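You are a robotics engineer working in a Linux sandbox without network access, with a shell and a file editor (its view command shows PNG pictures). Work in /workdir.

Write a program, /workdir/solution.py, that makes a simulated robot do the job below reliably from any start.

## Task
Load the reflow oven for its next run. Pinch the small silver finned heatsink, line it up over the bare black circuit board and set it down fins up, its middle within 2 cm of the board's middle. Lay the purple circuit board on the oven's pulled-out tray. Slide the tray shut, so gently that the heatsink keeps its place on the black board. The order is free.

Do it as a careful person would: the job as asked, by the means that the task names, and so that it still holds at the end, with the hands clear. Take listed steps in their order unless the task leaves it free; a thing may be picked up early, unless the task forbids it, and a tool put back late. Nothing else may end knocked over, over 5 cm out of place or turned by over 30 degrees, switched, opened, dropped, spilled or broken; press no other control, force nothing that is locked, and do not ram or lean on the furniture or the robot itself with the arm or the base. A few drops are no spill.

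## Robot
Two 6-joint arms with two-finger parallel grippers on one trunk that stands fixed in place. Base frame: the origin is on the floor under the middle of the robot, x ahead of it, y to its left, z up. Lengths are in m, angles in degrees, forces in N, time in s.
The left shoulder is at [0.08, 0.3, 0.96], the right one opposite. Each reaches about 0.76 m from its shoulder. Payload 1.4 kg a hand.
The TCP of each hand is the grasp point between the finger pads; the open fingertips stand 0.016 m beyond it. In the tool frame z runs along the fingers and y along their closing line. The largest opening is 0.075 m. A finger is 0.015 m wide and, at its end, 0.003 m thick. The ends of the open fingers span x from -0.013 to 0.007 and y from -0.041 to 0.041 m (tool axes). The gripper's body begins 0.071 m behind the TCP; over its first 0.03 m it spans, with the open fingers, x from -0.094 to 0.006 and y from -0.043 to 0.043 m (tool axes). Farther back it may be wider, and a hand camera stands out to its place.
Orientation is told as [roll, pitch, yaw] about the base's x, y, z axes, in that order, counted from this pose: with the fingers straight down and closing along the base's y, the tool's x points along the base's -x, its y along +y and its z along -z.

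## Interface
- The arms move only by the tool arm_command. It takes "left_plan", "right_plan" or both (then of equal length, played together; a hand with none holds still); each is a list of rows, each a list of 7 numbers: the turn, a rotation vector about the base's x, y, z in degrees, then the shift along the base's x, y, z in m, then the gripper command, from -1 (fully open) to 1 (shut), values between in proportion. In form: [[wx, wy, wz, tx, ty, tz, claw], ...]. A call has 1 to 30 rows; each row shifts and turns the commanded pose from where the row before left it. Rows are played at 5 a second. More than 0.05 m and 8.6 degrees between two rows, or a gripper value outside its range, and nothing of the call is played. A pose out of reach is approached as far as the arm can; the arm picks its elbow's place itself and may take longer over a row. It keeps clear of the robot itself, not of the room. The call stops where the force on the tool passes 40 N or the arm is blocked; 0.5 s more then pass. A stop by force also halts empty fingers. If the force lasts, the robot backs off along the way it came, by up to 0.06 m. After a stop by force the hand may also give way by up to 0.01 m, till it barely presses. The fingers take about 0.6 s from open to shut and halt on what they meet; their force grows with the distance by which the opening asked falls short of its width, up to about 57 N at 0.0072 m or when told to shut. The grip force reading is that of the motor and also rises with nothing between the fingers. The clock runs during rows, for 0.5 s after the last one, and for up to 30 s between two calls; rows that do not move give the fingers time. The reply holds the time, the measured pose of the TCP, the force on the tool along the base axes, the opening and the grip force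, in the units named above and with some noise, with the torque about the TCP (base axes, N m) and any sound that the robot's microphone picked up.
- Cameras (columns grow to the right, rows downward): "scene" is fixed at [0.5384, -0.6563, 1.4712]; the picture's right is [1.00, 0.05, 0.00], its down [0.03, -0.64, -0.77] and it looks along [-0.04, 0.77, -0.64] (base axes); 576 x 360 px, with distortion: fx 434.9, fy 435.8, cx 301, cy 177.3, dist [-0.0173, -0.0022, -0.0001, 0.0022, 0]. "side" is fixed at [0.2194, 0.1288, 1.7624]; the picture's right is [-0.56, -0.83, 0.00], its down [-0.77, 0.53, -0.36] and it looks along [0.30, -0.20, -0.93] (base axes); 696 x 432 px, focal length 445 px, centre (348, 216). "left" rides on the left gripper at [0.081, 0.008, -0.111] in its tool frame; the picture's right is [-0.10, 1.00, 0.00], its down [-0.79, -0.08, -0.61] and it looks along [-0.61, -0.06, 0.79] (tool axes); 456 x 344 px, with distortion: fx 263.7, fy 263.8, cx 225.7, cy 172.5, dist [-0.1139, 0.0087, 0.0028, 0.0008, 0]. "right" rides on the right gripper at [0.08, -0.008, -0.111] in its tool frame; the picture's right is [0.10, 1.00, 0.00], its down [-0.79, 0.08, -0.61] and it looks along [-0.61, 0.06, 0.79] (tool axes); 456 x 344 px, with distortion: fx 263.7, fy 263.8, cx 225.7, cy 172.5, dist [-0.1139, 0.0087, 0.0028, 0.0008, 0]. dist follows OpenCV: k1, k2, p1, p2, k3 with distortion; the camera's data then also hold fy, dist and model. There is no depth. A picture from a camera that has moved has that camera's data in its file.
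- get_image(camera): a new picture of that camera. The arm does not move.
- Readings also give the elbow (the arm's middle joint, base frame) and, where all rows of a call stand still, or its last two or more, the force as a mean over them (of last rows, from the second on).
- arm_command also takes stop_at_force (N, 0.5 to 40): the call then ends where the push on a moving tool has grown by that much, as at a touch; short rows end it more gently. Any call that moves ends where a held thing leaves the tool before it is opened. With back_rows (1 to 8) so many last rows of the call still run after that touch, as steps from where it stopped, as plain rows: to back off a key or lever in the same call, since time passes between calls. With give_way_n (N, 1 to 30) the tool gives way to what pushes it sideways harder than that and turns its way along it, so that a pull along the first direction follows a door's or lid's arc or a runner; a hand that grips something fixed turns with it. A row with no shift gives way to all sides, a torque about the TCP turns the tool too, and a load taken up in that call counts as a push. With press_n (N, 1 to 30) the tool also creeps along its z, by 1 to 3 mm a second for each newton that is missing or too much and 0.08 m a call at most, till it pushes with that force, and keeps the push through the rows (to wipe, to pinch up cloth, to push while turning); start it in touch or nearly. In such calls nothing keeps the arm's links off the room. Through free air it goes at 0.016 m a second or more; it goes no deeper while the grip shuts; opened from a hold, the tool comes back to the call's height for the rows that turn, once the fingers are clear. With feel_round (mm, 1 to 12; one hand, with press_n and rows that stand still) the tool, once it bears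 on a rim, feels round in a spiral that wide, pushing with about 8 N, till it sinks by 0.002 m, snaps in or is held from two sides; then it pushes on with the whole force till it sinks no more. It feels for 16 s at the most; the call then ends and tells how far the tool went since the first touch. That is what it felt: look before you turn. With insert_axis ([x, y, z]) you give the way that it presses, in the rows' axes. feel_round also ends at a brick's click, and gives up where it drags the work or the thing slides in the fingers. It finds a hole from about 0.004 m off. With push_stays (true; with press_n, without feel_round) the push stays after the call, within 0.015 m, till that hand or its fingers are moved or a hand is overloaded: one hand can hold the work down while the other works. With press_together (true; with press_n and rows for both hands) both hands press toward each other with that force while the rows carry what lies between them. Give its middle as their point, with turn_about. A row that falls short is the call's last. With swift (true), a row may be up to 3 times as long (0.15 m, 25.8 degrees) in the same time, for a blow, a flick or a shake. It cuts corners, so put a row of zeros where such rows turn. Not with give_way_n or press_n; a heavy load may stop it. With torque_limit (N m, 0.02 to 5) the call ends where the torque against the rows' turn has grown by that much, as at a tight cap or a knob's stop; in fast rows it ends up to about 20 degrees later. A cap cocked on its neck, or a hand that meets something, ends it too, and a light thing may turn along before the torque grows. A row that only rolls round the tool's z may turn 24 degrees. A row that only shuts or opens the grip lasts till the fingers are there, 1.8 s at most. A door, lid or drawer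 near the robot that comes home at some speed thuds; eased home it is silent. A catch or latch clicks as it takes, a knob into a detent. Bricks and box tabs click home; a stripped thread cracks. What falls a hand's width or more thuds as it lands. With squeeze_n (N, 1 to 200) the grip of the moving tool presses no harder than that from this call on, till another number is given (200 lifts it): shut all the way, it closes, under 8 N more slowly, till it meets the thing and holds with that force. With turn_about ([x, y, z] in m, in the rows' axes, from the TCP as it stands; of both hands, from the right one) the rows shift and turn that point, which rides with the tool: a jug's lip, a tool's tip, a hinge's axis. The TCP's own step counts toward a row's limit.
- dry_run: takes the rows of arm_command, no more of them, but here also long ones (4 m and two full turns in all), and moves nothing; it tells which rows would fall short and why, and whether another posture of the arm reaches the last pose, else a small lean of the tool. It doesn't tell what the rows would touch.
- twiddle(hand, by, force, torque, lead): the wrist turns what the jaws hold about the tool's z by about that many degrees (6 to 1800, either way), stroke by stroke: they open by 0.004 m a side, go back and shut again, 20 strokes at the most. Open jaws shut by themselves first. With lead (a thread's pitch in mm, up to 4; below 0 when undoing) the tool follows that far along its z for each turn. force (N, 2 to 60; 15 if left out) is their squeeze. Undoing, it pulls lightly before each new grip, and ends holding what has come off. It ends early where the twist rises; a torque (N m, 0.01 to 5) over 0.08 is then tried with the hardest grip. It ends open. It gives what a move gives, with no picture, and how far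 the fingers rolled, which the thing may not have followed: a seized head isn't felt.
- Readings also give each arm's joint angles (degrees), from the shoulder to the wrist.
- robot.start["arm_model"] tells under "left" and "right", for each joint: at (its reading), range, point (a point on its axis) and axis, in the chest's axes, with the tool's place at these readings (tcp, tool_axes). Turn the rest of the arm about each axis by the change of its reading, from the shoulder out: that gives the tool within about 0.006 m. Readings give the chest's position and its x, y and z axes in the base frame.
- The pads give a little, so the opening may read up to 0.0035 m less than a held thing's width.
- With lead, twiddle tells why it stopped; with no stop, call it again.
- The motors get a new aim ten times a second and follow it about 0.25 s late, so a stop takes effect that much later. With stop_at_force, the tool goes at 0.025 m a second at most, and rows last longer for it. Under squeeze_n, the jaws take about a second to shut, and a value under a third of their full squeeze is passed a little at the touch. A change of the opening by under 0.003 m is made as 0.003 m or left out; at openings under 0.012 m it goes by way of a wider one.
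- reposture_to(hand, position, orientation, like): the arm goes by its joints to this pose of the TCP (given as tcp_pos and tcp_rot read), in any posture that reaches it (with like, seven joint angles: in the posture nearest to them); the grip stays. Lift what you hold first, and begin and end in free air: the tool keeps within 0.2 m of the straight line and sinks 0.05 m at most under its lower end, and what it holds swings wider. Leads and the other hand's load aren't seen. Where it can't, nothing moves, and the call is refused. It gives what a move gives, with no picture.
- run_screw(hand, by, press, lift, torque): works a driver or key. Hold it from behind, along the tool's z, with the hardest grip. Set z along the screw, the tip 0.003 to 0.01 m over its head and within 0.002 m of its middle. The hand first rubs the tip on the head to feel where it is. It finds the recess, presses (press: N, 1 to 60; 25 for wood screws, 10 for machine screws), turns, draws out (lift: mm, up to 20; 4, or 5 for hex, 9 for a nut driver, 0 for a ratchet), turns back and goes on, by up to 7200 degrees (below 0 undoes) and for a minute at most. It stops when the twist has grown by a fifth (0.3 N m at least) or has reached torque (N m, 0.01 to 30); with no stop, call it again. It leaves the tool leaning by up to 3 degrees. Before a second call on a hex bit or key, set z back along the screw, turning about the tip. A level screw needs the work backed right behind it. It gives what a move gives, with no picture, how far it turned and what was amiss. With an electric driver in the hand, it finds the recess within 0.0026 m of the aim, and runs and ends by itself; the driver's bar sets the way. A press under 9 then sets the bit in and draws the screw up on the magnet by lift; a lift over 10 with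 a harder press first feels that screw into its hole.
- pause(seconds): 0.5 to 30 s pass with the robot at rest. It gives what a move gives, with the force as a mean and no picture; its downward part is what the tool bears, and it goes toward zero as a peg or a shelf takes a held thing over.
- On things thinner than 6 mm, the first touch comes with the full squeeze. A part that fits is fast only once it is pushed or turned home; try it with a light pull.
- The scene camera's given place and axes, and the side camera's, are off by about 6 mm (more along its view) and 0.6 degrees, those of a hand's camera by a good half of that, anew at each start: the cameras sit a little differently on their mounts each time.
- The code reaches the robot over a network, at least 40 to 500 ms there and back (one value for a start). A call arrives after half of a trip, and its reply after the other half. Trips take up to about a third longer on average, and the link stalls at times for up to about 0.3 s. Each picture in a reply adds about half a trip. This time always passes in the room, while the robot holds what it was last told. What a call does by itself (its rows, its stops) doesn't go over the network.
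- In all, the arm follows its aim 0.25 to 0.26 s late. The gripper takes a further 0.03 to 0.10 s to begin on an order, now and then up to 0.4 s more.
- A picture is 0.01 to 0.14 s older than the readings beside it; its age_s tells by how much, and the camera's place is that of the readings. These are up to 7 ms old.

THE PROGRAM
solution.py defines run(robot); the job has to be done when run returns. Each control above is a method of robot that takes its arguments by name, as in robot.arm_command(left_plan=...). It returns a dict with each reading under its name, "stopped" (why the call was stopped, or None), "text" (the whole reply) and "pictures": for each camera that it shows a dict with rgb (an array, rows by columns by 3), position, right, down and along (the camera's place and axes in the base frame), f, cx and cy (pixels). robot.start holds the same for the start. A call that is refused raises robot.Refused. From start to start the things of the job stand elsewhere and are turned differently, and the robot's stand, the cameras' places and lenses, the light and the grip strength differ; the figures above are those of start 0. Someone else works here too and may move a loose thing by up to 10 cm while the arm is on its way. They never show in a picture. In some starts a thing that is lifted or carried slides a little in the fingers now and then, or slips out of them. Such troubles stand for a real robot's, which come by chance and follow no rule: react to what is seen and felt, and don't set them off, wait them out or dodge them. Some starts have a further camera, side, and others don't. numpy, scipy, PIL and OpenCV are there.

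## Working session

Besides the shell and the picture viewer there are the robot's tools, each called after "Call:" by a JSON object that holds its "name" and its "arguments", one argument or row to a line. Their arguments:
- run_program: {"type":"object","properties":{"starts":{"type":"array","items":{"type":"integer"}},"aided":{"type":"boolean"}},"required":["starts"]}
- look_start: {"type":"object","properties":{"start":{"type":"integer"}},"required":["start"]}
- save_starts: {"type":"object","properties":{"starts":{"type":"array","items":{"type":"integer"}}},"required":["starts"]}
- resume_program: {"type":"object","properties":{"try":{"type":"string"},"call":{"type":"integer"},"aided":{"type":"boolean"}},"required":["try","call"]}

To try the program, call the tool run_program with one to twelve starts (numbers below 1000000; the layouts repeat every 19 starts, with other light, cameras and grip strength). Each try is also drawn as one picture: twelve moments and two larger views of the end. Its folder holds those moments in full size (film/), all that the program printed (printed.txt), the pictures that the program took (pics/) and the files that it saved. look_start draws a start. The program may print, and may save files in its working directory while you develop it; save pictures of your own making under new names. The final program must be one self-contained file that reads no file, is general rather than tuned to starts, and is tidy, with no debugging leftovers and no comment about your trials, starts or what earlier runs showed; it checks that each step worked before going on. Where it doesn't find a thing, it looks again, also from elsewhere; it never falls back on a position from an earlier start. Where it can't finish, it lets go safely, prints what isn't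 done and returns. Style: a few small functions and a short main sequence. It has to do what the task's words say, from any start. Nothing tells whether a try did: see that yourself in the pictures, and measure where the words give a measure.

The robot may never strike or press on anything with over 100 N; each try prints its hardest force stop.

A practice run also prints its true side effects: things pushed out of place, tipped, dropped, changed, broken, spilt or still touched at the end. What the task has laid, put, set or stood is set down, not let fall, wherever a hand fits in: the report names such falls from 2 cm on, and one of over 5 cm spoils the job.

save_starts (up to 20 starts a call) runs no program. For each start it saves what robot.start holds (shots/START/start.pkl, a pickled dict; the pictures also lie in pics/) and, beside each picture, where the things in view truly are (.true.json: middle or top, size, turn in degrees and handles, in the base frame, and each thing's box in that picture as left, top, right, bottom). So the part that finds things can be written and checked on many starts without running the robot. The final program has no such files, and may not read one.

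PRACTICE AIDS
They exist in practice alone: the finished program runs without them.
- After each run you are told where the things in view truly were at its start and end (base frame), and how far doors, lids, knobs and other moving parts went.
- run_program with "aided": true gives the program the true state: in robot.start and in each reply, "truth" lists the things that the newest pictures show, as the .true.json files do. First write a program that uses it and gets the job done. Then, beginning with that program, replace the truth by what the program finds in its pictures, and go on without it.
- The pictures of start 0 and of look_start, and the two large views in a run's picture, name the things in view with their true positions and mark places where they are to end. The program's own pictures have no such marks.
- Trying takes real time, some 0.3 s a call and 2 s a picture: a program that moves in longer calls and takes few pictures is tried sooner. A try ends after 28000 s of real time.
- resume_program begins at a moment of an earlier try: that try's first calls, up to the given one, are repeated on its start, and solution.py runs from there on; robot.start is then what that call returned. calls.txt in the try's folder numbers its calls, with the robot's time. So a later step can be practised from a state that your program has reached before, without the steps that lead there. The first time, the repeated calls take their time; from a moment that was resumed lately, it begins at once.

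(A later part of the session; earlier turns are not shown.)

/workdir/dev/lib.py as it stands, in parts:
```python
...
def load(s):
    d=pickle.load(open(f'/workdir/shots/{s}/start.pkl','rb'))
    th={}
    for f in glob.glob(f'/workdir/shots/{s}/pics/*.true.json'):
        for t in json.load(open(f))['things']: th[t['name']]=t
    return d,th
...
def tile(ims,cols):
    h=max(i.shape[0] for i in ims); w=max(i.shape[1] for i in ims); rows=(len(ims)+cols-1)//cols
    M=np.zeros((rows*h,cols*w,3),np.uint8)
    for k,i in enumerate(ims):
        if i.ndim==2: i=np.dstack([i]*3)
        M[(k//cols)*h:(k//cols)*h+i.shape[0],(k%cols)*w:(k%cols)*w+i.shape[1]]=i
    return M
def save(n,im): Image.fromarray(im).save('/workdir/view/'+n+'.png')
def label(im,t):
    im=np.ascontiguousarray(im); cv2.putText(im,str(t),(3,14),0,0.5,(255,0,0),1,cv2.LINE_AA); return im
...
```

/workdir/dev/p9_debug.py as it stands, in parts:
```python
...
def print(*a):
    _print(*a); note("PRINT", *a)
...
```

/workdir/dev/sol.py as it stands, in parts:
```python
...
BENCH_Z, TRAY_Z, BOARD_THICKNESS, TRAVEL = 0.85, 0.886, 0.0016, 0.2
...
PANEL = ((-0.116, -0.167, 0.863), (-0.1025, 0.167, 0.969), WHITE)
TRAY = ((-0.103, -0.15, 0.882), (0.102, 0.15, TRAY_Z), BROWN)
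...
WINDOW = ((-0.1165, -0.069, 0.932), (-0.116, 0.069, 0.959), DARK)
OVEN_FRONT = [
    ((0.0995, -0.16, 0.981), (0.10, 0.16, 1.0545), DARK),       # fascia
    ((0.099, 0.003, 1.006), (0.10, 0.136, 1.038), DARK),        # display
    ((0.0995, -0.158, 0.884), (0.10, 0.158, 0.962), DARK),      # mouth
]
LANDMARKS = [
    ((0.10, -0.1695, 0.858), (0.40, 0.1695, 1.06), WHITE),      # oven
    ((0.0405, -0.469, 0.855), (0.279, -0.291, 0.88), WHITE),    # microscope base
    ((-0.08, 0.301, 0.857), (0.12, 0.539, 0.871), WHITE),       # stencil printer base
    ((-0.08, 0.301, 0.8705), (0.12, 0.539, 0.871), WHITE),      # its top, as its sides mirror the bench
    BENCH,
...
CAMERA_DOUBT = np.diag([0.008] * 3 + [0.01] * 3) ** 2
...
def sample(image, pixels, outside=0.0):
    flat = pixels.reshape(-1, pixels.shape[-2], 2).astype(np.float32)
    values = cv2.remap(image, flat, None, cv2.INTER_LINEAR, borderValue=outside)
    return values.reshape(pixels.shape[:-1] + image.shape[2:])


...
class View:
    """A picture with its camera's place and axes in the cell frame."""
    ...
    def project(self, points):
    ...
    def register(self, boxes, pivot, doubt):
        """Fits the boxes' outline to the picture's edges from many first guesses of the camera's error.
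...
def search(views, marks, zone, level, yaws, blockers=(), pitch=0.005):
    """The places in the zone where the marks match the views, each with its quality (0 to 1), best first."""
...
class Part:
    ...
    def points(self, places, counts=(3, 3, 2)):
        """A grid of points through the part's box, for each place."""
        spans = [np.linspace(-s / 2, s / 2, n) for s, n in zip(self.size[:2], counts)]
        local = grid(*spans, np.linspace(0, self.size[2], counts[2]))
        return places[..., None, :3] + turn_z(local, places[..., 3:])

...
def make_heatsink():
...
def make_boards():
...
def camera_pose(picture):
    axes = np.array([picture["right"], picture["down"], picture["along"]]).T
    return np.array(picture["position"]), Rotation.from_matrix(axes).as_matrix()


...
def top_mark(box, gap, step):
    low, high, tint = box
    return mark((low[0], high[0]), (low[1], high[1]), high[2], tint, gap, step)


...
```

Call:
{"name": "run_program", "arguments": {
  "starts": [500,501,502,503,504,505,506,507,508,509,510,511]
}}

```text
start 500: the program ran to its end; ended at 338 s after 220 calls; force stops 0; side effects: none; picture: runs/038_start500/film.png
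truly, at the start (base frame, m): heatsink middle [0.571, -0.347, 0.861], turned 16.0 degrees; bare bus board middle [0.614, -0.011, 0.887], turned 158.0 degrees; lighting board middle [0.433, 0.207, 0.857], turned 158.0 degrees; reflow oven tray top [0.59, 0.0, 0.886], turned -90.0 degrees; reflow oven drawer middle [0.545, 0.0, 0.899], slid to 0.2 (shut 0.0, open 0.2); stencil printer lid middle [0.603, 0.42, 0.884], turned to -0.0 degrees (shut 0.0, open 100.0); stencil squeegee middle [0.619, 0.49, 0.913], slid to 0.0 (shut 0.0, open 0.14); crimper lever middle [0.553, -0.65, 1.033], turned to -38.0 degrees (shut -38.0, open 2.0); inspection microscope save button middle [0.655, -0.44, 0.883], slid to -0.0 (shut 0.0, open 0.003); inspection microscope  switch middle [0.665, -0.312, 0.885], turned to -7.0 degrees (shut -7.0, open 7.0); silicone mat middle [0.52, -0.93, 0.852], turned -90.0 degrees
truly, at the end (base frame, m): reflow oven drawer middle [0.745, 0.0, 0.899], slid to 0.0 (shut 0.0, open 0.2); stencil printer lid middle [0.603, 0.42, 0.884], turned to -0.0 degrees (shut 0.0, open 100.0); stencil squeegee middle [0.619, 0.49, 0.913], slid to 0.0 (shut 0.0, open 0.14); inspection microscope  switch middle [0.665, -0.312, 0.885], turned to -7.0 degrees (shut -7.0, open 7.0); inspection microscope save button middle [0.655, -0.44, 0.883], slid to -0.0 (shut 0.0, open 0.003); crimper lever middle [0.553, -0.65, 1.033], turned to -38.0 degrees (shut -38.0, open 2.0); reflow oven power switch middle [0.684, -0.12, 1.022], turned to -7.0 degrees (shut -7.0, open 7.0)
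truly, parts that move: reflow oven drawer slides from 0 (shut) to 200 (open) mm: 200 at the start, -0 to 200 on the way, 0 at the end; stencil printer lid turns from 0 (shut) to 100 (open) degrees: -0 at the start, -0 to -0 on the way, -0 at the end; stencil squeegee slides from 0 (shut) to 140 (open) mm: 0 at the start, 0 to 0 on the way, 0 at the end; crimper lever turns from -38 (shut) to 2 (open) degrees: -38 at the start, -38 to -38 on the way, -38 at the end; inspection microscope save button slides from 0 (shut) to 3 (open) mm: -0 at the start, -0 to -0 on the way, -0 at the end; inspection microscope  switch turns from -7 (shut) to 7 (open) degrees: -7 at the start, -7 to -7 on the way, -7 at the end; reflow oven start button slides from 0 (shut) to 3 (open) mm: -0 at the start, -0 to -0 on the way, -0 at the end; reflow oven power switch turns from -7 (shut) to 7 (open) degrees: -7 at the start, -7 to -7 on the way, -7 at the end
Done: the tray is loaded and shut.

start 501: the program ran to its end; ended at 464 s after 310 calls; force stops 0; side effects: none; picture: runs/038_start501/film.png
truly, at the start (base frame, m): heatsink middle [0.45, -0.327, 0.861], turned 17.0 degrees; bare bus board middle [0.559, 0.056, 0.887], turned -3.0 degrees; lighting board middle [0.46, 0.316, 0.857], turned -91.0 degrees; reflow oven tray top [0.59, 0.05, 0.886], turned -90.0 degrees; reflow oven drawer middle [0.545, 0.05, 0.899], slid to 0.2 (shut 0.0, open 0.2); stencil printer lid middle [0.603, 0.47, 0.884], turned to -0.0 degrees (shut 0.0, open 100.0); stencil squeegee middle [0.619, 0.54, 0.913], slid to 0.0 (shut 0.0, open 0.14); crimper lever middle [0.553, -0.6, 1.033], turned to -38.0 degrees (shut -38.0, open 2.0); inspection microscope  switch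 middle [0.665, -0.262, 0.885], turned to -7.0 degrees (shut -7.0, open 7.0); reflow oven start button middle [0.686, 0.0, 1.022], slid to -0.0 (shut 0.0, open 0.003)
truly, at the end (base frame, m): reflow oven drawer middle [0.745, 0.05, 0.899], slid to 0.0 (shut 0.0, open 0.2); stencil printer lid middle [0.603, 0.47, 0.884], turned to -0.0 degrees (shut 0.0, open 100.0); crimper lever middle [0.553, -0.6, 1.033], turned to -38.0 degrees (shut -38.0, open 2.0); stencil squeegee middle [0.619, 0.54, 0.913], slid to 0.0 (shut 0.0, open 0.14); inspection microscope  switch middle [0.665, -0.262, 0.885], turned to -7.0 degrees (shut -7.0, open 7.0)
truly, parts that move: reflow oven drawer slides from 0 (shut) to 200 (open) mm: 200 at the start, -0 to 200 on the way, 0 at the end; stencil printer lid turns from 0 (shut) to 100 (open) degrees: -0 at the start, -0 to -0 on the way, -0 at the end; stencil squeegee slides from 0 (shut) to 140 (open) mm: 0 at the start, 0 to 0 on the way, 0 at the end; crimper lever turns from -38 (shut) to 2 (open) degrees: -38 at the start, -38 to -38 on the way, -38 at the end; inspection microscope  switch turns from -7 (shut) to 7 (open) degrees: -7 at the start, -7 to -7 on the way, -7 at the end; reflow oven start button slides from 0 (shut) to 3 (open) mm: -0 at the start, -0 to -0 on the way, -0 at the end; inspection microscope save button slides from 0 (shut) to 3 (open) mm: -0 at the start, -0 to -0 on the way, -0 at the end; reflow oven power switch turns from -7 (shut) to 7 (open) degrees: -7 at the start, -7 to -7 on the way, -7 at the end
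Looking again: the right arm was stopped: stopped in row 1 (right hand): the held thing left the tool; the commanded pose is now the measured one.
While putting it back: the heatsink slipped out of the fingers.
Looking again: the right arm was stopped: stopped in row 4 (right hand): the held thing left the tool; the commanded pose is now the measured one.
While putting it back: the heatsink slipped out of the fingers.
Done: the tray is loaded and shut.

start 502: the program ran to its end; ended at 291 s after 205 calls; force stops 0; side effects: none; picture: runs/038_start502/film.png
truly, at the start (base frame, m): heatsink middle [0.506, -0.25, 0.861], turned -113.0 degrees; bare bus board middle [0.503, -0.073, 0.887], turned 100.0 degrees; lighting board middle [0.501, 0.2, 0.857], turned 84.0 degrees; reflow oven tray top [0.54, -0.05, 0.886], turned -90.0 degrees; reflow oven drawer middle [0.495, -0.05, 0.899], slid to 0.2 (shut 0.0, open 0.2); stencil printer lid middle [0.553, 0.37, 0.884], turned to -0.0 degrees (shut 0.0, open 100.0); stencil squeegee middle [0.569, 0.44, 0.913], slid to 0.0 (shut 0.0, open 0.14); inspection microscope  switch middle [0.615, -0.362, 0.885], turned to -7.0 degrees (shut -7.0, open 7.0); inspection microscope save button middle [0.605, -0.49, 0.883], slid to -0.0 (shut 0.0, open 0.003); reflow oven power switch middle [0.634, -0.17, 1.022], turned to -7.0 degrees (shut -7.0, open 7.0); reflow oven start button middle [0.636, -0.1, 1.022], slid to -0.0 (shut 0.0, open 0.003); inspection microscope middle [0.7, -0.43, 1.015], turned -90.0 degrees; encoder board middle [0.48, 0.71, 0.857], turned -90.0 degrees
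truly, at the end (base frame, m): reflow oven drawer middle [0.695, -0.05, 0.899], slid to 0.0 (shut 0.0, open 0.2); stencil printer lid middle [0.553, 0.37, 0.884], turned to -0.0 degrees (shut 0.0, open 100.0); stencil squeegee middle [0.569, 0.44, 0.913], slid to 0.0 (shut 0.0, open 0.14); inspection microscope  switch middle [0.615, -0.362, 0.885], turned to -7.0 degrees (shut -7.0, open 7.0); reflow oven power switch middle [0.634, -0.17, 1.022], turned to -7.0 degrees (shut -7.0, open 7.0); inspection microscope save button middle [0.605, -0.49, 0.883], slid to -0.0 (shut 0.0, open 0.003); reflow oven start button middle [0.636, -0.1, 1.022], slid to -0.0 (shut 0.0, open 0.003); crimper lever middle [0.503, -0.7, 1.033], turned to -38.0 degrees (shut -38.0, open 2.0); microscope head middle [0.712, -0.43, 1.072], slid to 0.0 (shut 0.0, open 0.03)
truly, parts that move: reflow oven drawer slides from 0 (shut) to 200 (open) mm: 200 at the start, -0 to 200 on the way, 0 at the end; stencil printer lid turns from 0 (shut) to 100 (open) degrees: -0 at the start, -0 to -0 on the way, -0 at the end; stencil squeegee slides from 0 (shut) to 140 (open) mm: 0 at the start, 0 to 0 on the way, 0 at the end; inspection microscope  switch turns from -7 (shut) to 7 (open) degrees: -7 at the start, -7 to -7 on the way, -7 at the end; inspection microscope save button slides from 0 (shut) to 3 (open) mm: -0 at the start, -0 to -0 on the way, -0 at the end; reflow oven power switch turns from -7 (shut) to 7 (open) degrees: -7 at the start, -7 to -7 on the way, -7 at the end; reflow oven start button slides from 0 (shut) to 3 (open) mm: -0 at the start, -0 to -0 on the way, -0 at the end; crimper lever turns from -38 (shut) to 2 (open) degrees: -38 at the start, -38 to -38 on the way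, -38 at the end
Done: the tray is loaded and shut.

start 503: the program ran to its end; ended at 302 s after 202 calls; force stops 0; side effects: none; picture: runs/038_start503/film.png
truly, at the start (base frame, m): heatsink middle [0.44, -0.281, 0.861], turned -166.0 degrees; bare bus board middle [0.563, -0.163, 0.887], turned -145.0 degrees; lighting board middle [0.456, 0.197, 0.857], turned 117.0 degrees; reflow oven tray top [0.59, -0.05, 0.886], turned -90.0 degrees; reflow oven drawer middle [0.545, -0.05, 0.899], slid to 0.2 (shut 0.0, open 0.2); stencil printer lid middle [0.603, 0.37, 0.884], turned to -0.0 degrees (shut 0.0, open 100.0); stencil squeegee middle [0.619, 0.44, 0.913], slid to 0.0 (shut 0.0, open 0.14); crimper lever middle [0.553, -0.7, 1.033], turned to -38.0 degrees (shut -38.0, open 2.0); inspection microscope save button middle [0.655, -0.49, 0.883], slid to -0.0 (shut 0.0, open 0.003); inspection microscope  switch middle [0.665, -0.362, 0.885], turned to -7.0 degrees (shut -7.0, open 7.0); encoder board middle [0.53, 0.71, 0.857], turned -90.0 degrees
truly, at the end (base frame, m): reflow oven drawer middle [0.745, -0.05, 0.899], slid to 0.0 (shut 0.0, open 0.2); stencil printer lid middle [0.603, 0.37, 0.884], turned to -0.0 degrees (shut 0.0, open 100.0); stencil squeegee middle [0.619, 0.44, 0.913], slid to 0.0 (shut 0.0, open 0.14); inspection microscope  switch middle [0.665, -0.362, 0.885], turned to -7.0 degrees (shut -7.0, open 7.0); inspection microscope save button middle [0.655, -0.49, 0.883], slid to -0.0 (shut 0.0, open 0.003); reflow oven power switch middle [0.684, -0.17, 1.022], turned to -7.0 degrees (shut -7.0, open 7.0)
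truly, parts that move: reflow oven drawer slides from 0 (shut) to 200 (open) mm: 200 at the start, -0 to 200 on the way, 0 at the end; stencil printer lid turns from 0 (shut) to 100 (open) degrees: -0 at the start, -0 to -0 on the way, -0 at the end; stencil squeegee slides from 0 (shut) to 140 (open) mm: 0 at the start, 0 to 0 on the way, 0 at the end; crimper lever turns from -38 (shut) to 2 (open) degrees: -38 at the start, -38 to -38 on the way, -38 at the end; inspection microscope save button slides from 0 (shut) to 3 (open) mm: -0 at the start, -0 to -0 on the way, -0 at the end; inspection microscope  switch turns from -7 (shut) to 7 (open) degrees: -7 at the start, -7 to -7 on the way, -7 at the end; reflow oven power switch turns from -7 (shut) to 7 (open) degrees: -7 at the start, -7 to -7 on the way, -7 at the end; reflow oven start button slides from 0 (shut) to 3 (open) mm: -0 at the start, -0 to -0 on the way, -0 at the end
Done: the tray is loaded and shut.

start 504: the program ran to its end; ended at 417 s after 288 calls; force stops 0; side effects: none; picture: runs/038_start504/film.png
truly, at the start (base frame, m): heatsink middle [0.556, -0.255, 0.861], turned 103.0 degrees; bare bus board middle [0.601, -0.031, 0.887], turned 129.0 degrees; lighting board middle [0.47, 0.25, 0.857], turned 3.0 degrees; reflow oven tray top [0.59, 0.0, 0.886], turned -90.0 degrees; reflow oven drawer middle [0.545, 0.0, 0.899], slid to 0.2 (shut 0.0, open 0.2); stencil printer lid middle [0.603, 0.42, 0.884], turned to -0.0 degrees (shut 0.0, open 100.0); inspection microscope  switch middle [0.665, -0.312, 0.885], turned to -7.0 degrees (shut -7.0, open 7.0); stencil squeegee middle [0.619, 0.49, 0.913], slid to 0.0 (shut 0.0, open 0.14); inspection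 microscope save button middle [0.655, -0.44, 0.883], slid to -0.0 (shut 0.0, open 0.003); reflow oven power switch middle [0.684, -0.12, 1.022], turned to -7.0 degrees (shut -7.0, open 7.0); inspection microscope middle [0.75, -0.38, 1.015], turned -90.0 degrees; reflow oven start button middle [0.686, -0.05, 1.022], slid to -0.0 (shut 0.0, open 0.003); microscope head middle [0.762, -0.38, 1.072], slid to 0.0 (shut 0.0, open 0.03)
truly, at the end (base frame, m): reflow oven drawer middle [0.745, 0.0, 0.899], slid to 0.0 (shut 0.0, open 0.2); stencil printer lid middle [0.603, 0.42, 0.884], turned to -0.0 degrees (shut 0.0, open 100.0); stencil squeegee middle [0.619, 0.49, 0.913], slid to 0.0 (shut 0.0, open 0.14); inspection microscope  switch middle [0.665, -0.312, 0.885], turned to -7.0 degrees (shut -7.0, open 7.0); inspection microscope save button middle [0.655, -0.44, 0.883], slid to -0.0 (shut 0.0, open 0.003); crimper lever middle [0.553, -0.65, 1.033], turned to -38.0 degrees (shut -38.0, open 2.0)
truly, parts that move: reflow oven drawer slides from 0 (shut) to 200 (open) mm: 200 at the start, -0 to 200 on the way, 0 at the end; stencil printer lid turns from 0 (shut) to 100 (open) degrees: -0 at the start, -0 to -0 on the way, -0 at the end; inspection microscope  switch turns from -7 (shut) to 7 (open) degrees: -7 at the start, -7 to -7 on the way, -7 at the end; stencil squeegee slides from 0 (shut) to 140 (open) mm: 0 at the start, 0 to 0 on the way, 0 at the end; inspection microscope save button slides from 0 (shut) to 3 (open) mm: -0 at the start, -0 to -0 on the way, -0 at the end; reflow oven power switch turns from -7 (shut) to 7 (open) degrees: -7 at the start, -7 to -7 on the way, -7 at the end; reflow oven start button slides from 0 (shut)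 to 3 (open) mm: -0 at the start, -0 to -0 on the way, -0 at the end; microscope head slides from 0 (shut) to 30 (open) mm: 0 at the start, 0 to 0 on the way, 0 at the end
Looking again: the right arm was stopped: stopped in row 4 (right hand): the held thing left the tool; the commanded pose is now the measured one.
While putting it back: the heatsink slipped out of the fingers.
Looking again: the right arm was stopped: stopped in row 4 (right hand): the held thing left the tool; the commanded pose is now the measured one.
While putting it back: the heatsink slipped out of the fingers.
Done: the tray is loaded and shut.

start 505: the program ran to its end; ended at 347 s after 222 calls; force stops 0; side effects: none; picture: runs/038_start505/film.png
truly, at the start (base frame, m): heatsink middle [0.549, -0.414, 0.861], turned 106.0 degrees; bare bus board middle [0.625, -0.15, 0.887], turned -168.0 degrees; lighting board middle [0.608, 0.201, 0.857], turned 154.0 degrees; reflow oven tray top [0.64, -0.05, 0.886], turned -90.0 degrees; reflow oven drawer middle [0.595, -0.05, 0.899], slid to 0.2 (shut 0.0, open 0.2); stencil printer lid middle [0.653, 0.37, 0.884], turned to -0.0 degrees (shut 0.0, open 100.0); stencil squeegee middle [0.669, 0.44, 0.913], slid to 0.0 (shut 0.0, open 0.14); crimper lever middle [0.603, -0.7, 1.033], turned to -38.0 degrees (shut -38.0, open 2.0)
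truly, at the end (base frame, m): reflow oven drawer middle [0.795, -0.05, 0.899], slid to 0.0 (shut 0.0, open 0.2); stencil printer lid middle [0.653, 0.37, 0.884], turned to -0.0 degrees (shut 0.0, open 100.0); stencil squeegee middle [0.669, 0.44, 0.913], slid to 0.0 (shut 0.0, open 0.14)
truly, parts that move: reflow oven drawer slides from 0 (shut) to 200 (open) mm: 200 at the start, -0 to 200 on the way, 0 at the end; stencil printer lid turns from 0 (shut) to 100 (open) degrees: -0 at the start, -0 to -0 on the way, -0 at the end; stencil squeegee slides from 0 (shut) to 140 (open) mm: 0 at the start, 0 to 0 on the way, 0 at the end; crimper lever turns from -38 (shut) to 2 (open) degrees: -38 at the start, -38 to -38 on the way, -38 at the end; inspection microscope  switch turns from -7 (shut) to 7 (open) degrees: -7 at the start, -7 to -7 on the way, -7 at the end; reflow oven start button slides from 0 (shut) to 3 (open) mm: -0 at the start, -0 to -0 on the way, -0 at the end; reflow oven power switch turns from -7 (shut) to 7 (open) degrees: -7 at the start, -7 to -7 on the way, -7 at the end; microscope head slides from 0 (shut) to 30 (open) mm: 0 at the start, 0 to 0 on the way, 0 at the end
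Done: the tray is loaded and shut.

start 506: the program ran to its end; ended at 327 s after 220 calls; force stops 0; side effects: none; picture: runs/038_start506/film.png
truly, at the start (base frame, m): heatsink middle [0.458, -0.236, 0.861], turned -23.0 degrees; bare bus board middle [0.636, -0.014, 0.887], turned 101.0 degrees; lighting board middle [0.57, 0.345, 0.857], turned -48.0 degrees; reflow oven tray top [0.59, 0.1, 0.886], turned -90.0 degrees; reflow oven drawer middle [0.545, 0.1, 0.899], slid to 0.2 (shut 0.0, open 0.2); inspection microscope save button middle [0.655, -0.34, 0.883], slid to -0.0 (shut 0.0, open 0.003); inspection microscope  switch middle [0.665, -0.212, 0.885], turned to -7.0 degrees (shut -7.0, open 7.0); crimper lever middle [0.553, -0.55, 1.033], turned to -38.0 degrees (shut -38.0, open 2.0); stencil printer lid middle [0.603, 0.52, 0.884], turned to -0.0 degrees (shut 0.0, open 100.0); inspection microscope middle [0.75, -0.28, 1.015], turned -90.0 degrees; microscope head middle [0.762, -0.28, 1.072], slid to 0.0 (shut 0.0, open 0.03); reflow oven power switch middle [0.684, -0.02, 1.022], turned to -7.0 degrees (shut -7.0, open 7.0); stencil squeegee middle [0.619, 0.59, 0.913], slid to 0.0 (shut 0.0, open 0.14)
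truly, at the end (base frame, m): reflow oven drawer middle [0.745, 0.1, 0.899], slid to 0.0 (shut 0.0, open 0.2); crimper lever middle [0.553, -0.55, 1.033], turned to -38.0 degrees (shut -38.0, open 2.0); stencil printer lid middle [0.603, 0.52, 0.884], turned to -0.0 degrees (shut 0.0, open 100.0); inspection microscope save button middle [0.655, -0.34, 0.883], slid to -0.0 (shut 0.0, open 0.003); stencil squeegee middle [0.619, 0.59, 0.913], slid to 0.0 (shut 0.0, open 0.14); inspection microscope  switch middle [0.665, -0.212, 0.885], turned to -7.0 degrees (shut -7.0, open 7.0)
truly, parts that move: reflow oven drawer slides from 0 (shut) to 200 (open) mm: 200 at the start, -0 to 200 on the way, 0 at the end; inspection microscope save button slides from 0 (shut) to 3 (open) mm: -0 at the start, -0 to -0 on the way, -0 at the end; inspection microscope  switch turns from -7 (shut) to 7 (open) degrees: -7 at the start, -7 to -7 on the way, -7 at the end; crimper lever turns from -38 (shut) to 2 (open) degrees: -38 at the start, -38 to -38 on the way, -38 at the end; stencil printer lid turns from 0 (shut) to 100 (open) degrees: -0 at the start, -0 to -0 on the way, -0 at the end; microscope head slides from 0 (shut) to 30 (open) mm: 0 at the start, 0 to 0 on the way, 0 at the end; reflow oven power switch turns from -7 (shut) to 7 (open) degrees: -7 at the start, -7 to -7 on the way, -7 at the end; stencil squeegee slides from 0 (shut) to 140 (open) mm: 0 at the start, 0 to 0 on the way, 0 at the end
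Done: the tray is loaded and shut.

start 507: the program ran to its end; ended at 332 s after 229 calls; force stops 0; side effects: none; picture: runs/038_start507/film.png
truly, at the start (base frame, m): heatsink middle [0.513, -0.324, 0.861], turned -30.0 degrees; bare bus board middle [0.677, 0.024, 0.887], turned -117.0 degrees; lighting board middle [0.604, 0.242, 0.857], turned -59.0 degrees; reflow oven tray top [0.64, 0.05, 0.886], turned -90.0 degrees; reflow oven drawer middle [0.595, 0.05, 0.899], slid to 0.2 (shut 0.0, open 0.2); stencil printer lid middle [0.653, 0.47, 0.884], turned to -0.0 degrees (shut 0.0, open 100.0); crimper lever middle [0.603, -0.6, 1.033], turned to -38.0 degrees (shut -38.0, open 2.0); stencil squeegee middle [0.669, 0.54, 0.913], slid to 0.0 (shut 0.0, open 0.14); inspection microscope save button middle [0.705, -0.39, 0.883], slid to -0.0 (shut 0.0, open 0.003); silicone mat middle [0.57, -0.88, 0.852], turned -90.0 degrees
truly, at the end (base frame, m): reflow oven drawer middle [0.795, 0.05, 0.899], slid to 0.0 (shut 0.0, open 0.2); crimper lever middle [0.603, -0.6, 1.033], turned to -38.0 degrees (shut -38.0, open 2.0); stencil printer lid middle [0.653, 0.47, 0.884], turned to -0.0 degrees (shut 0.0, open 100.0)
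truly, parts that move: reflow oven drawer slides from 0 (shut) to 200 (open) mm: 200 at the start, -0 to 200 on the way, 0 at the end; stencil printer lid turns from 0 (shut) to 100 (open) degrees: -0 at the start, -0 to -0 on the way, -0 at the end; crimper lever turns from -38 (shut) to 2 (open) degrees: -38 at the start, -38 to -38 on the way, -38 at the end; stencil squeegee slides from 0 (shut) to 140 (open) mm: 0 at the start, 0 to 0 on the way, 0 at the end; inspection microscope save button slides from 0 (shut) to 3 (open) mm: -0 at the start, -0 to -0 on the way, -0 at the end; inspection microscope  switch turns from -7 (shut) to 7 (open) degrees: -7 at the start, -7 to -7 on the way, -7 at the end; reflow oven start button slides from 0 (shut) to 3 (open) mm: -0 at the start, -0 to -0 on the way, -0 at the end; reflow oven power switch turns from -7 (shut) to 7 (open) degrees: -7 at the start, -7 to -7 on the way, -7 at the end
Done: the tray is loaded and shut.

start 508: the program ran to its end; ended at 323 s after 223 calls; force stops 0; side effects: none; picture: runs/038_start508/film.png
truly, at the start (base frame, m): heatsink middle [0.561, -0.361, 0.861], turned -53.0 degrees; bare bus board middle [0.604, -0.112, 0.887], turned 96.0 degrees; lighting board middle [0.479, 0.372, 0.857], turned -171.0 degrees; reflow oven tray top [0.64, 0.0, 0.886], turned -90.0 degrees; reflow oven drawer middle [0.595, 0.0, 0.899], slid to 0.2 (shut 0.0, open 0.2); stencil printer lid middle [0.653, 0.42, 0.884], turned to -0.0 degrees (shut 0.0, open 100.0); stencil squeegee middle [0.669, 0.49, 0.913], slid to 0.0 (shut 0.0, open 0.14); crimper lever middle [0.603, -0.65, 1.033], turned to -38.0 degrees (shut -38.0, open 2.0); inspection microscope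 save button middle [0.705, -0.44, 0.883], slid to -0.0 (shut 0.0, open 0.003)
truly, at the end (base frame, m): reflow oven drawer middle [0.795, 0.0, 0.899], slid to 0.0 (shut 0.0, open 0.2); stencil printer lid middle [0.653, 0.42, 0.884], turned to -0.0 degrees (shut 0.0, open 100.0); stencil squeegee middle [0.669, 0.49, 0.913], slid to 0.0 (shut 0.0, open 0.14); crimper lever middle [0.603, -0.65, 1.033], turned to -38.0 degrees (shut -38.0, open 2.0)
truly, parts that move: reflow oven drawer slides from 0 (shut) to 200 (open) mm: 200 at the start, -0 to 200 on the way, 0 at the end; stencil printer lid turns from 0 (shut) to 100 (open) degrees: -0 at the start, -0 to -0 on the way, -0 at the end; stencil squeegee slides from 0 (shut) to 140 (open) mm: 0 at the start, 0 to 0 on the way, 0 at the end; crimper lever turns from -38 (shut) to 2 (open) degrees: -38 at the start, -38 to -38 on the way, -38 at the end; inspection microscope save button slides from 0 (shut) to 3 (open) mm: -0 at the start, -0 to -0 on the way, -0 at the end; inspection microscope  switch turns from -7 (shut) to 7 (open) degrees: -7 at the start, -7 to -7 on the way, -7 at the end; reflow oven power switch turns from -7 (shut) to 7 (open) degrees: -7 at the start, -7 to -7 on the way, -7 at the end; microscope head slides from 0 (shut) to 30 (open) mm: 0 at the start, 0 to 0 on the way, 0 at the end
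Done: the tray is loaded and shut.

start 509: the program ran to its end; ended at 435 s after 241 calls; force stops 0; side effects: none; picture: runs/038_start509/film.png
truly, at the start (base frame, m): heatsink middle [0.486, -0.289, 0.861], turned 70.0 degrees; bare bus board middle [0.622, 0.044, 0.887], turned -78.0 degrees; lighting board middle [0.424, 0.201, 0.857], turned 62.0 degrees; reflow oven tray top [0.59, 0.05, 0.886], turned -90.0 degrees; reflow oven drawer middle [0.545, 0.05, 0.899], slid to 0.2 (shut 0.0, open 0.2); stencil printer lid middle [0.603, 0.47, 0.884], turned to -0.0 degrees (shut 0.0, open 100.0); stencil squeegee middle [0.619, 0.54, 0.913], slid to 0.0 (shut 0.0, open 0.14); crimper lever middle [0.553, -0.6, 1.033], turned to -38.0 degrees (shut -38.0, open 2.0); inspection microscope save button middle [0.655, -0.39, 0.883], slid to -0.0 (shut 0.0, open 0.003); reflow oven start button middle [0.686, 0.0, 1.022], slid to -0.0 (shut 0.0, open 0.003); inspection microscope  switch middle [0.665, -0.262, 0.885], turned to -7.0 degrees (shut -7.0, open 7.0)
truly, at the end (base frame, m): reflow oven drawer middle [0.745, 0.05, 0.899], slid to 0.0 (shut 0.0, open 0.2); stencil printer lid middle [0.603, 0.47, 0.884], turned to -0.0 degrees (shut 0.0, open 100.0); crimper lever middle [0.553, -0.6, 1.033], turned to -38.0 degrees (shut -38.0, open 2.0); inspection microscope save button middle [0.655, -0.39, 0.883], slid to -0.0 (shut 0.0, open 0.003); inspection microscope  switch middle [0.665, -0.262, 0.885], turned to -7.0 degrees (shut -7.0, open 7.0); stencil squeegee middle [0.619, 0.54, 0.913], slid to 0.0 (shut 0.0, open 0.14)
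truly, parts that move: reflow oven drawer slides from 0 (shut) to 200 (open) mm: 200 at the start, -0 to 200 on the way, 0 at the end; stencil printer lid turns from 0 (shut) to 100 (open) degrees: -0 at the start, -0 to -0 on the way, -0 at the end; stencil squeegee slides from 0 (shut) to 140 (open) mm: 0 at the start, 0 to 0 on the way, 0 at the end; crimper lever turns from -38 (shut) to 2 (open) degrees: -38 at the start, -38 to -38 on the way, -38 at the end; inspection microscope save button slides from 0 (shut) to 3 (open) mm: -0 at the start, -0 to -0 on the way, -0 at the end; reflow oven start button slides from 0 (shut) to 3 (open) mm: -0 at the start, -0 to -0 on the way, -0 at the end; inspection microscope  switch turns from -7 (shut) to 7 (open) degrees: -7 at the start, -7 to -7 on the way, -7 at the end; reflow oven power switch turns from -7 (shut) to 7 (open) degrees: -7 at the start, -7 to -7 on the way, -7 at the end
Done: the tray is loaded and shut.

start 510: the program ran to its end; ended at 327 s after 223 calls; force stops 0; side effects: none; picture: runs/038_start510/film.png
truly, at the start (base frame, m): heatsink middle [0.461, -0.176, 0.861], turned 149.0 degrees; bare bus board middle [0.511, 0.115, 0.887], turned -132.0 degrees; lighting board middle [0.492, 0.362, 0.857], turned 135.0 degrees; reflow oven tray top [0.54, 0.15, 0.886], turned -90.0 degrees; reflow oven drawer middle [0.495, 0.15, 0.899], slid to 0.2 (shut 0.0, open 0.2); inspection microscope save button middle [0.605, -0.29, 0.883], slid to -0.0 (shut 0.0, open 0.003); inspection microscope  switch middle [0.615, -0.162, 0.885], turned to -7.0 degrees (shut -7.0, open 7.0); crimper lever middle [0.503, -0.5, 1.033], turned to -38.0 degrees (shut -38.0, open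 2.0); inspection microscope middle [0.7, -0.23, 1.015], turned -90.0 degrees; stencil printer lid middle [0.553, 0.57, 0.884], turned to -0.0 degrees (shut 0.0, open 100.0); microscope head middle [0.712, -0.23, 1.072], slid to 0.0 (shut 0.0, open 0.03); reflow oven start button middle [0.636, 0.1, 1.022], slid to -0.0 (shut 0.0, open 0.003); reflow oven power switch middle [0.634, 0.03, 1.022], turned to -7.0 degrees (shut -7.0, open 7.0); stencil squeegee middle [0.569, 0.64, 0.913], slid to 0.0 (shut 0.0, open 0.14)
truly, at the end (base frame, m): reflow oven drawer middle [0.695, 0.15, 0.899], slid to 0.0 (shut 0.0, open 0.2); crimper lever middle [0.503, -0.5, 1.033], turned to -38.0 degrees (shut -38.0, open 2.0); inspection microscope save button middle [0.605, -0.29, 0.883], slid to -0.0 (shut 0.0, open 0.003); stencil printer lid middle [0.553, 0.57, 0.884], turned to -0.0 degrees (shut 0.0, open 100.0); inspection microscope  switch middle [0.615, -0.162, 0.885], turned to -7.0 degrees (shut -7.0, open 7.0); reflow oven start button middle [0.636, 0.1, 1.022], slid to -0.0 (shut 0.0, open 0.003); stencil squeegee middle [0.569, 0.64, 0.913], slid to 0.0 (shut 0.0, open 0.14)
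truly, parts that move: reflow oven drawer slides from 0 (shut) to 200 (open) mm: 200 at the start, -0 to 200 on the way, 0 at the end; inspection microscope save button slides from 0 (shut) to 3 (open) mm: -0 at the start, -0 to -0 on the way, -0 at the end; inspection microscope  switch turns from -7 (shut) to 7 (open) degrees: -7 at the start, -7 to -7 on the way, -7 at the end; crimper lever turns from -38 (shut) to 2 (open) degrees: -38 at the start, -38 to -38 on the way, -38 at the end; stencil printer lid turns from 0 (shut) to 100 (open) degrees: -0 at the start, -0 to -0 on the way, -0 at the end; microscope head slides from 0 (shut) to 30 (open) mm: 0 at the start, 0 to 0 on the way, 0 at the end; reflow oven start button slides from 0 (shut) to 3 (open) mm: -0 at the start, -0 to -0 on the way, -0 at the end; reflow oven power switch turns from -7 (shut) to 7 (open) degrees: -7 at the start, -7 to -7 on the way, -7 at the end
Done: the tray is loaded and shut.

start 511: the program ran to its end; ended at 300 s after 210 calls; force stops 0; side effects: none; picture: runs/038_start511/film.png
truly, at the start (base frame, m): heatsink middle [0.37, -0.155, 0.861], turned -123.0 degrees; bare bus board middle [0.556, 0.098, 0.887], turned 11.0 degrees; lighting board middle [0.448, 0.368, 0.857], turned -113.0 degrees; reflow oven tray top [0.54, 0.15, 0.886], turned -90.0 degrees; reflow oven drawer middle [0.495, 0.15, 0.899], slid to 0.2 (shut 0.0, open 0.2); inspection microscope save button middle [0.605, -0.29, 0.883], slid to -0.0 (shut 0.0, open 0.003); inspection microscope  switch middle [0.615, -0.162, 0.885], turned to -7.0 degrees (shut -7.0, open 7.0); crimper lever middle [0.503, -0.5, 1.033], turned to -38.0 degrees (shut -38.0, open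 2.0); inspection microscope middle [0.7, -0.23, 1.015], turned -90.0 degrees; stencil printer lid middle [0.553, 0.57, 0.884], turned to -0.0 degrees (shut 0.0, open 100.0); microscope head middle [0.712, -0.23, 1.072], slid to 0.0 (shut 0.0, open 0.03); reflow oven start button middle [0.636, 0.1, 1.022], slid to -0.0 (shut 0.0, open 0.003); microscope focus dial middle [0.8, -0.258, 0.99], turned to 0.1 degrees (shut 0.0, open 180.0); reflow oven power switch middle [0.634, 0.03, 1.022], turned to -7.0 degrees (shut -7.0, open 7.0)
truly, at the end (base frame, m): reflow oven drawer middle [0.695, 0.15, 0.899], slid to 0.0 (shut 0.0, open 0.2); crimper lever middle [0.503, -0.5, 1.033], turned to -38.0 degrees (shut -38.0, open 2.0); inspection microscope save button middle [0.605, -0.29, 0.883], slid to -0.0 (shut 0.0, open 0.003); stencil printer lid middle [0.553, 0.57, 0.884], turned to -0.0 degrees (shut 0.0, open 100.0); reflow oven start button middle [0.636, 0.1, 1.022], slid to -0.0 (shut 0.0, open 0.003); inspection microscope  switch middle [0.615, -0.162, 0.885], turned to -7.0 degrees (shut -7.0, open 7.0); stencil squeegee middle [0.569, 0.64, 0.913], slid to 0.0 (shut 0.0, open 0.14)
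truly, parts that move: reflow oven drawer slides from 0 (shut) to 200 (open) mm: 200 at the start, -0 to 200 on the way, 0 at the end; inspection microscope save button slides from 0 (shut) to 3 (open) mm: -0 at the start, -0 to -0 on the way, -0 at the end; inspection microscope  switch turns from -7 (shut) to 7 (open) degrees: -7 at the start, -7 to -7 on the way, -7 at the end; crimper lever turns from -38 (shut) to 2 (open) degrees: -38 at the start, -38 to -38 on the way, -38 at the end; stencil printer lid turns from 0 (shut) to 100 (open) degrees: -0 at the start, -0 to -0 on the way, -0 at the end; microscope head slides from 0 (shut) to 30 (open) mm: 0 at the start, 0 to 0 on the way, 0 at the end; reflow oven start button slides from 0 (shut) to 3 (open) mm: -0 at the start, -0 to -0 on the way, -0 at the end; microscope focus dial turns from 0 (shut) to 180 (open) degrees: 0.1 at the start, 0.1 to 0.1 on the way, 0.1 at the end
Done: the tray is loaded and shut.
```

```bash
cd /workdir/dev && cat ver.py; python ver.py 038
```

```text
"""tiles the last close picture of the loaded tray of each try, and measures it with the board as the only ruler"""
import lib, sys, glob, os, json, cv2, numpy as np
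ims=[]
for d in sorted(p for a in sys.argv[1:] for p in glob.glob(f'/workdir/runs/{a}_*')):
    P=sorted(glob.glob(d+'/pics/*.png')); fixed=[i for i,p in enumerate(P) if 'scene' in p]
    i=fixed[-2]+1
    while 'side' in P[i]: i+=1
    im=cv2.imread(P[i])[...,::-1]; ims.append(lib.label(np.ascontiguousarray(im[:230,48:408]),d.split('start')[1]+' '+os.path.basename(P[i])))
lib.save('a',lib.tile(ims,4))
```

View /workdir/view/a.png

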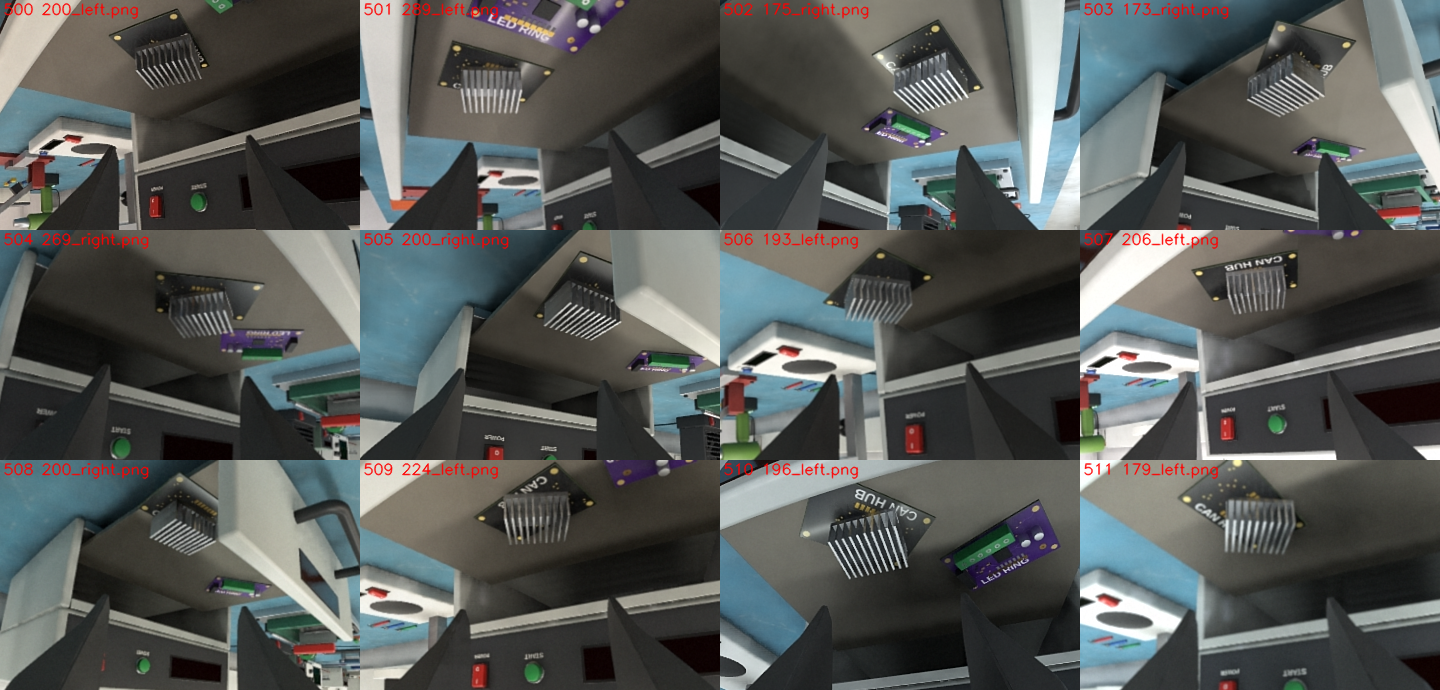

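```bash
cd /workdir/dev && ls ../runs/038_start500 ../runs/038_start500/film | head -30; cat $(ls ../runs/038_start500/pics/*scene.json | tail -1) | head -c 600; echo; cat > ver2.py <<'E'
"""measures the loaded tray in the last fixed pictures before the push"""
import lib, sys, glob, os, json
from sol import *
def pic(p):
    d=json.load(open(p[:-4]+'.json')); d['rgb']=np.ascontiguousarray(cv2.imread(p)[...,::-1]); return d
ims=[]
for d in sorted(p for a in sys.argv[1:] for p in glob.glob(f'/workdir/runs/{a}_*')):
    pics=[pic(sorted(g)[-2]) for g in (glob.glob(d+f'/pics/*{c}.png') for c in ('side','scene')) if g]
    marks=[top_mark(b,0.008,0.025) for b in (PANEL,TRAY,LANDMARKS[0],LANDMARKS[2])]
    o,q=search([View(p,*camera_pose(p)) for p in pics],marks,((.35,.8),(-.35,.35)),0,np.arange(-12,13,3.),pitch=.01)[0]
    views=[]
    for p in pics:
        e,a=camera_pose(p); v=View(p,e-o[:3],a); views.append(v.register(LANDMARKS+OVEN_FRONT+[PANEL,TRAY,WINDOW],v.eye,CAMERA_DOUBT)[0])
    hs,(bl,pu)=make_heatsink(),make_boards(); Z=((-.09,.09),(-.138,.138)); B=LANDMARKS+[PANEL]
    R={p.name:search(views,p.marks,Z,TRAY_Z+(.0016 if p is hs else 0),p.yaws,B)[0] for p in (hs,bl,pu)}
    h,b,u=(R[p.name][0] for p in (hs,bl,pu)); P=pu.points(u,(2,2,1))
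    print(d[-3:],len(pics),'views: offset %.0f mm'%(1000*np.linalg.norm(h[:2]-b[:2])),'purple inside by %.0f mm'%(1000*min((.102-abs(P[:,0])).min(),(.15-abs(P[:,1])).min())),[round(float(r[1]),2) for r in R.values()])
    Y,X=np.meshgrid(np.linspace(.17,-.17,340),np.linspace(.12,-.12,240)); im=sample(pics[0]['rgb'],views[0].project(np.dstack([X,Y,X*0+.887])))
    cv2.circle(im,(int((.17-b[1])*1000),int((.12-b[0])*1000)),20,(255,0,0),1,cv2.LINE_AA); cv2.circle(im,(int((.17-h[1])*1000),int((.12-h[0])*1000)),2,(0,255,0),-1)
    ims.append(lib.label(im,d[-3:]))
lib.save('a',lib.tile(ims,4))
E
python ver2.py 038
```

```text
../runs/038_start500:
calls.txt
film
film.png
pics
printed.txt
solution.py

../runs/038_start500/film:
00_0s.png
01_25s.png
02_48s.png
03_65s.png
04_87s.png
05_106s.png
06_136s.png
07_170s.png
08_213s.png
09_238s.png
10_299s.png
11_338s.png
{"position": [0.6486, -1.0607, 1.7989], "right": [0.9798, 0.2001, 0.0], "down": [0.1289, -0.631, -0.765], "along": [-0.1531, 0.7495, -0.6441], "f": 489.2, "cx": 301.0, "cy": 177.3, "fy": 490.2, "dist": [-0.0173, -0.0022, -0.0001, 0.0022, 0], "model": "radial", "age_s": 0.052}
500 2 views: offset 111 mm purple inside by 30 mm [0.62, 0.55, 0.63]
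501 2 views: offset 5 mm purple inside by 25 mm [0.78, 0.64, 0.7]
502 2 views: offset 1 mm purple inside by 25 mm [0.76, 0.61, 0.7]
503 2 views: offset 8 mm purple inside by 23 mm [0.59, 0.52, 0.7]
504 2 views: offset 10 mm purple inside by 23 mm [0.47, 0.43, 0.57]
505 2 views: offset 3 mm purple inside by 19 mm [0.63, 0.49, 0.68]
506 2 views: offset 7 mm purple inside by 34 mm [0.63, 0.53, 0.74]
507 2 views: offset 15 mm purple inside by 15 mm [0.4, 0.48, 0.55]
508 2 views: offset 193 mm purple inside by 24 mm [0.46, 0.41, 0.58]
509 2 views: offset 103 mm purple inside by 28 mm [0.44, 0.41, 0.57]
510 2 views: offset 14 mm purple inside by 26 mm [0.45, 0.54, 0.69]
511 2 views: offset 11 mm purple inside by 33 mm [0.74, 0.6, 0.7]
```

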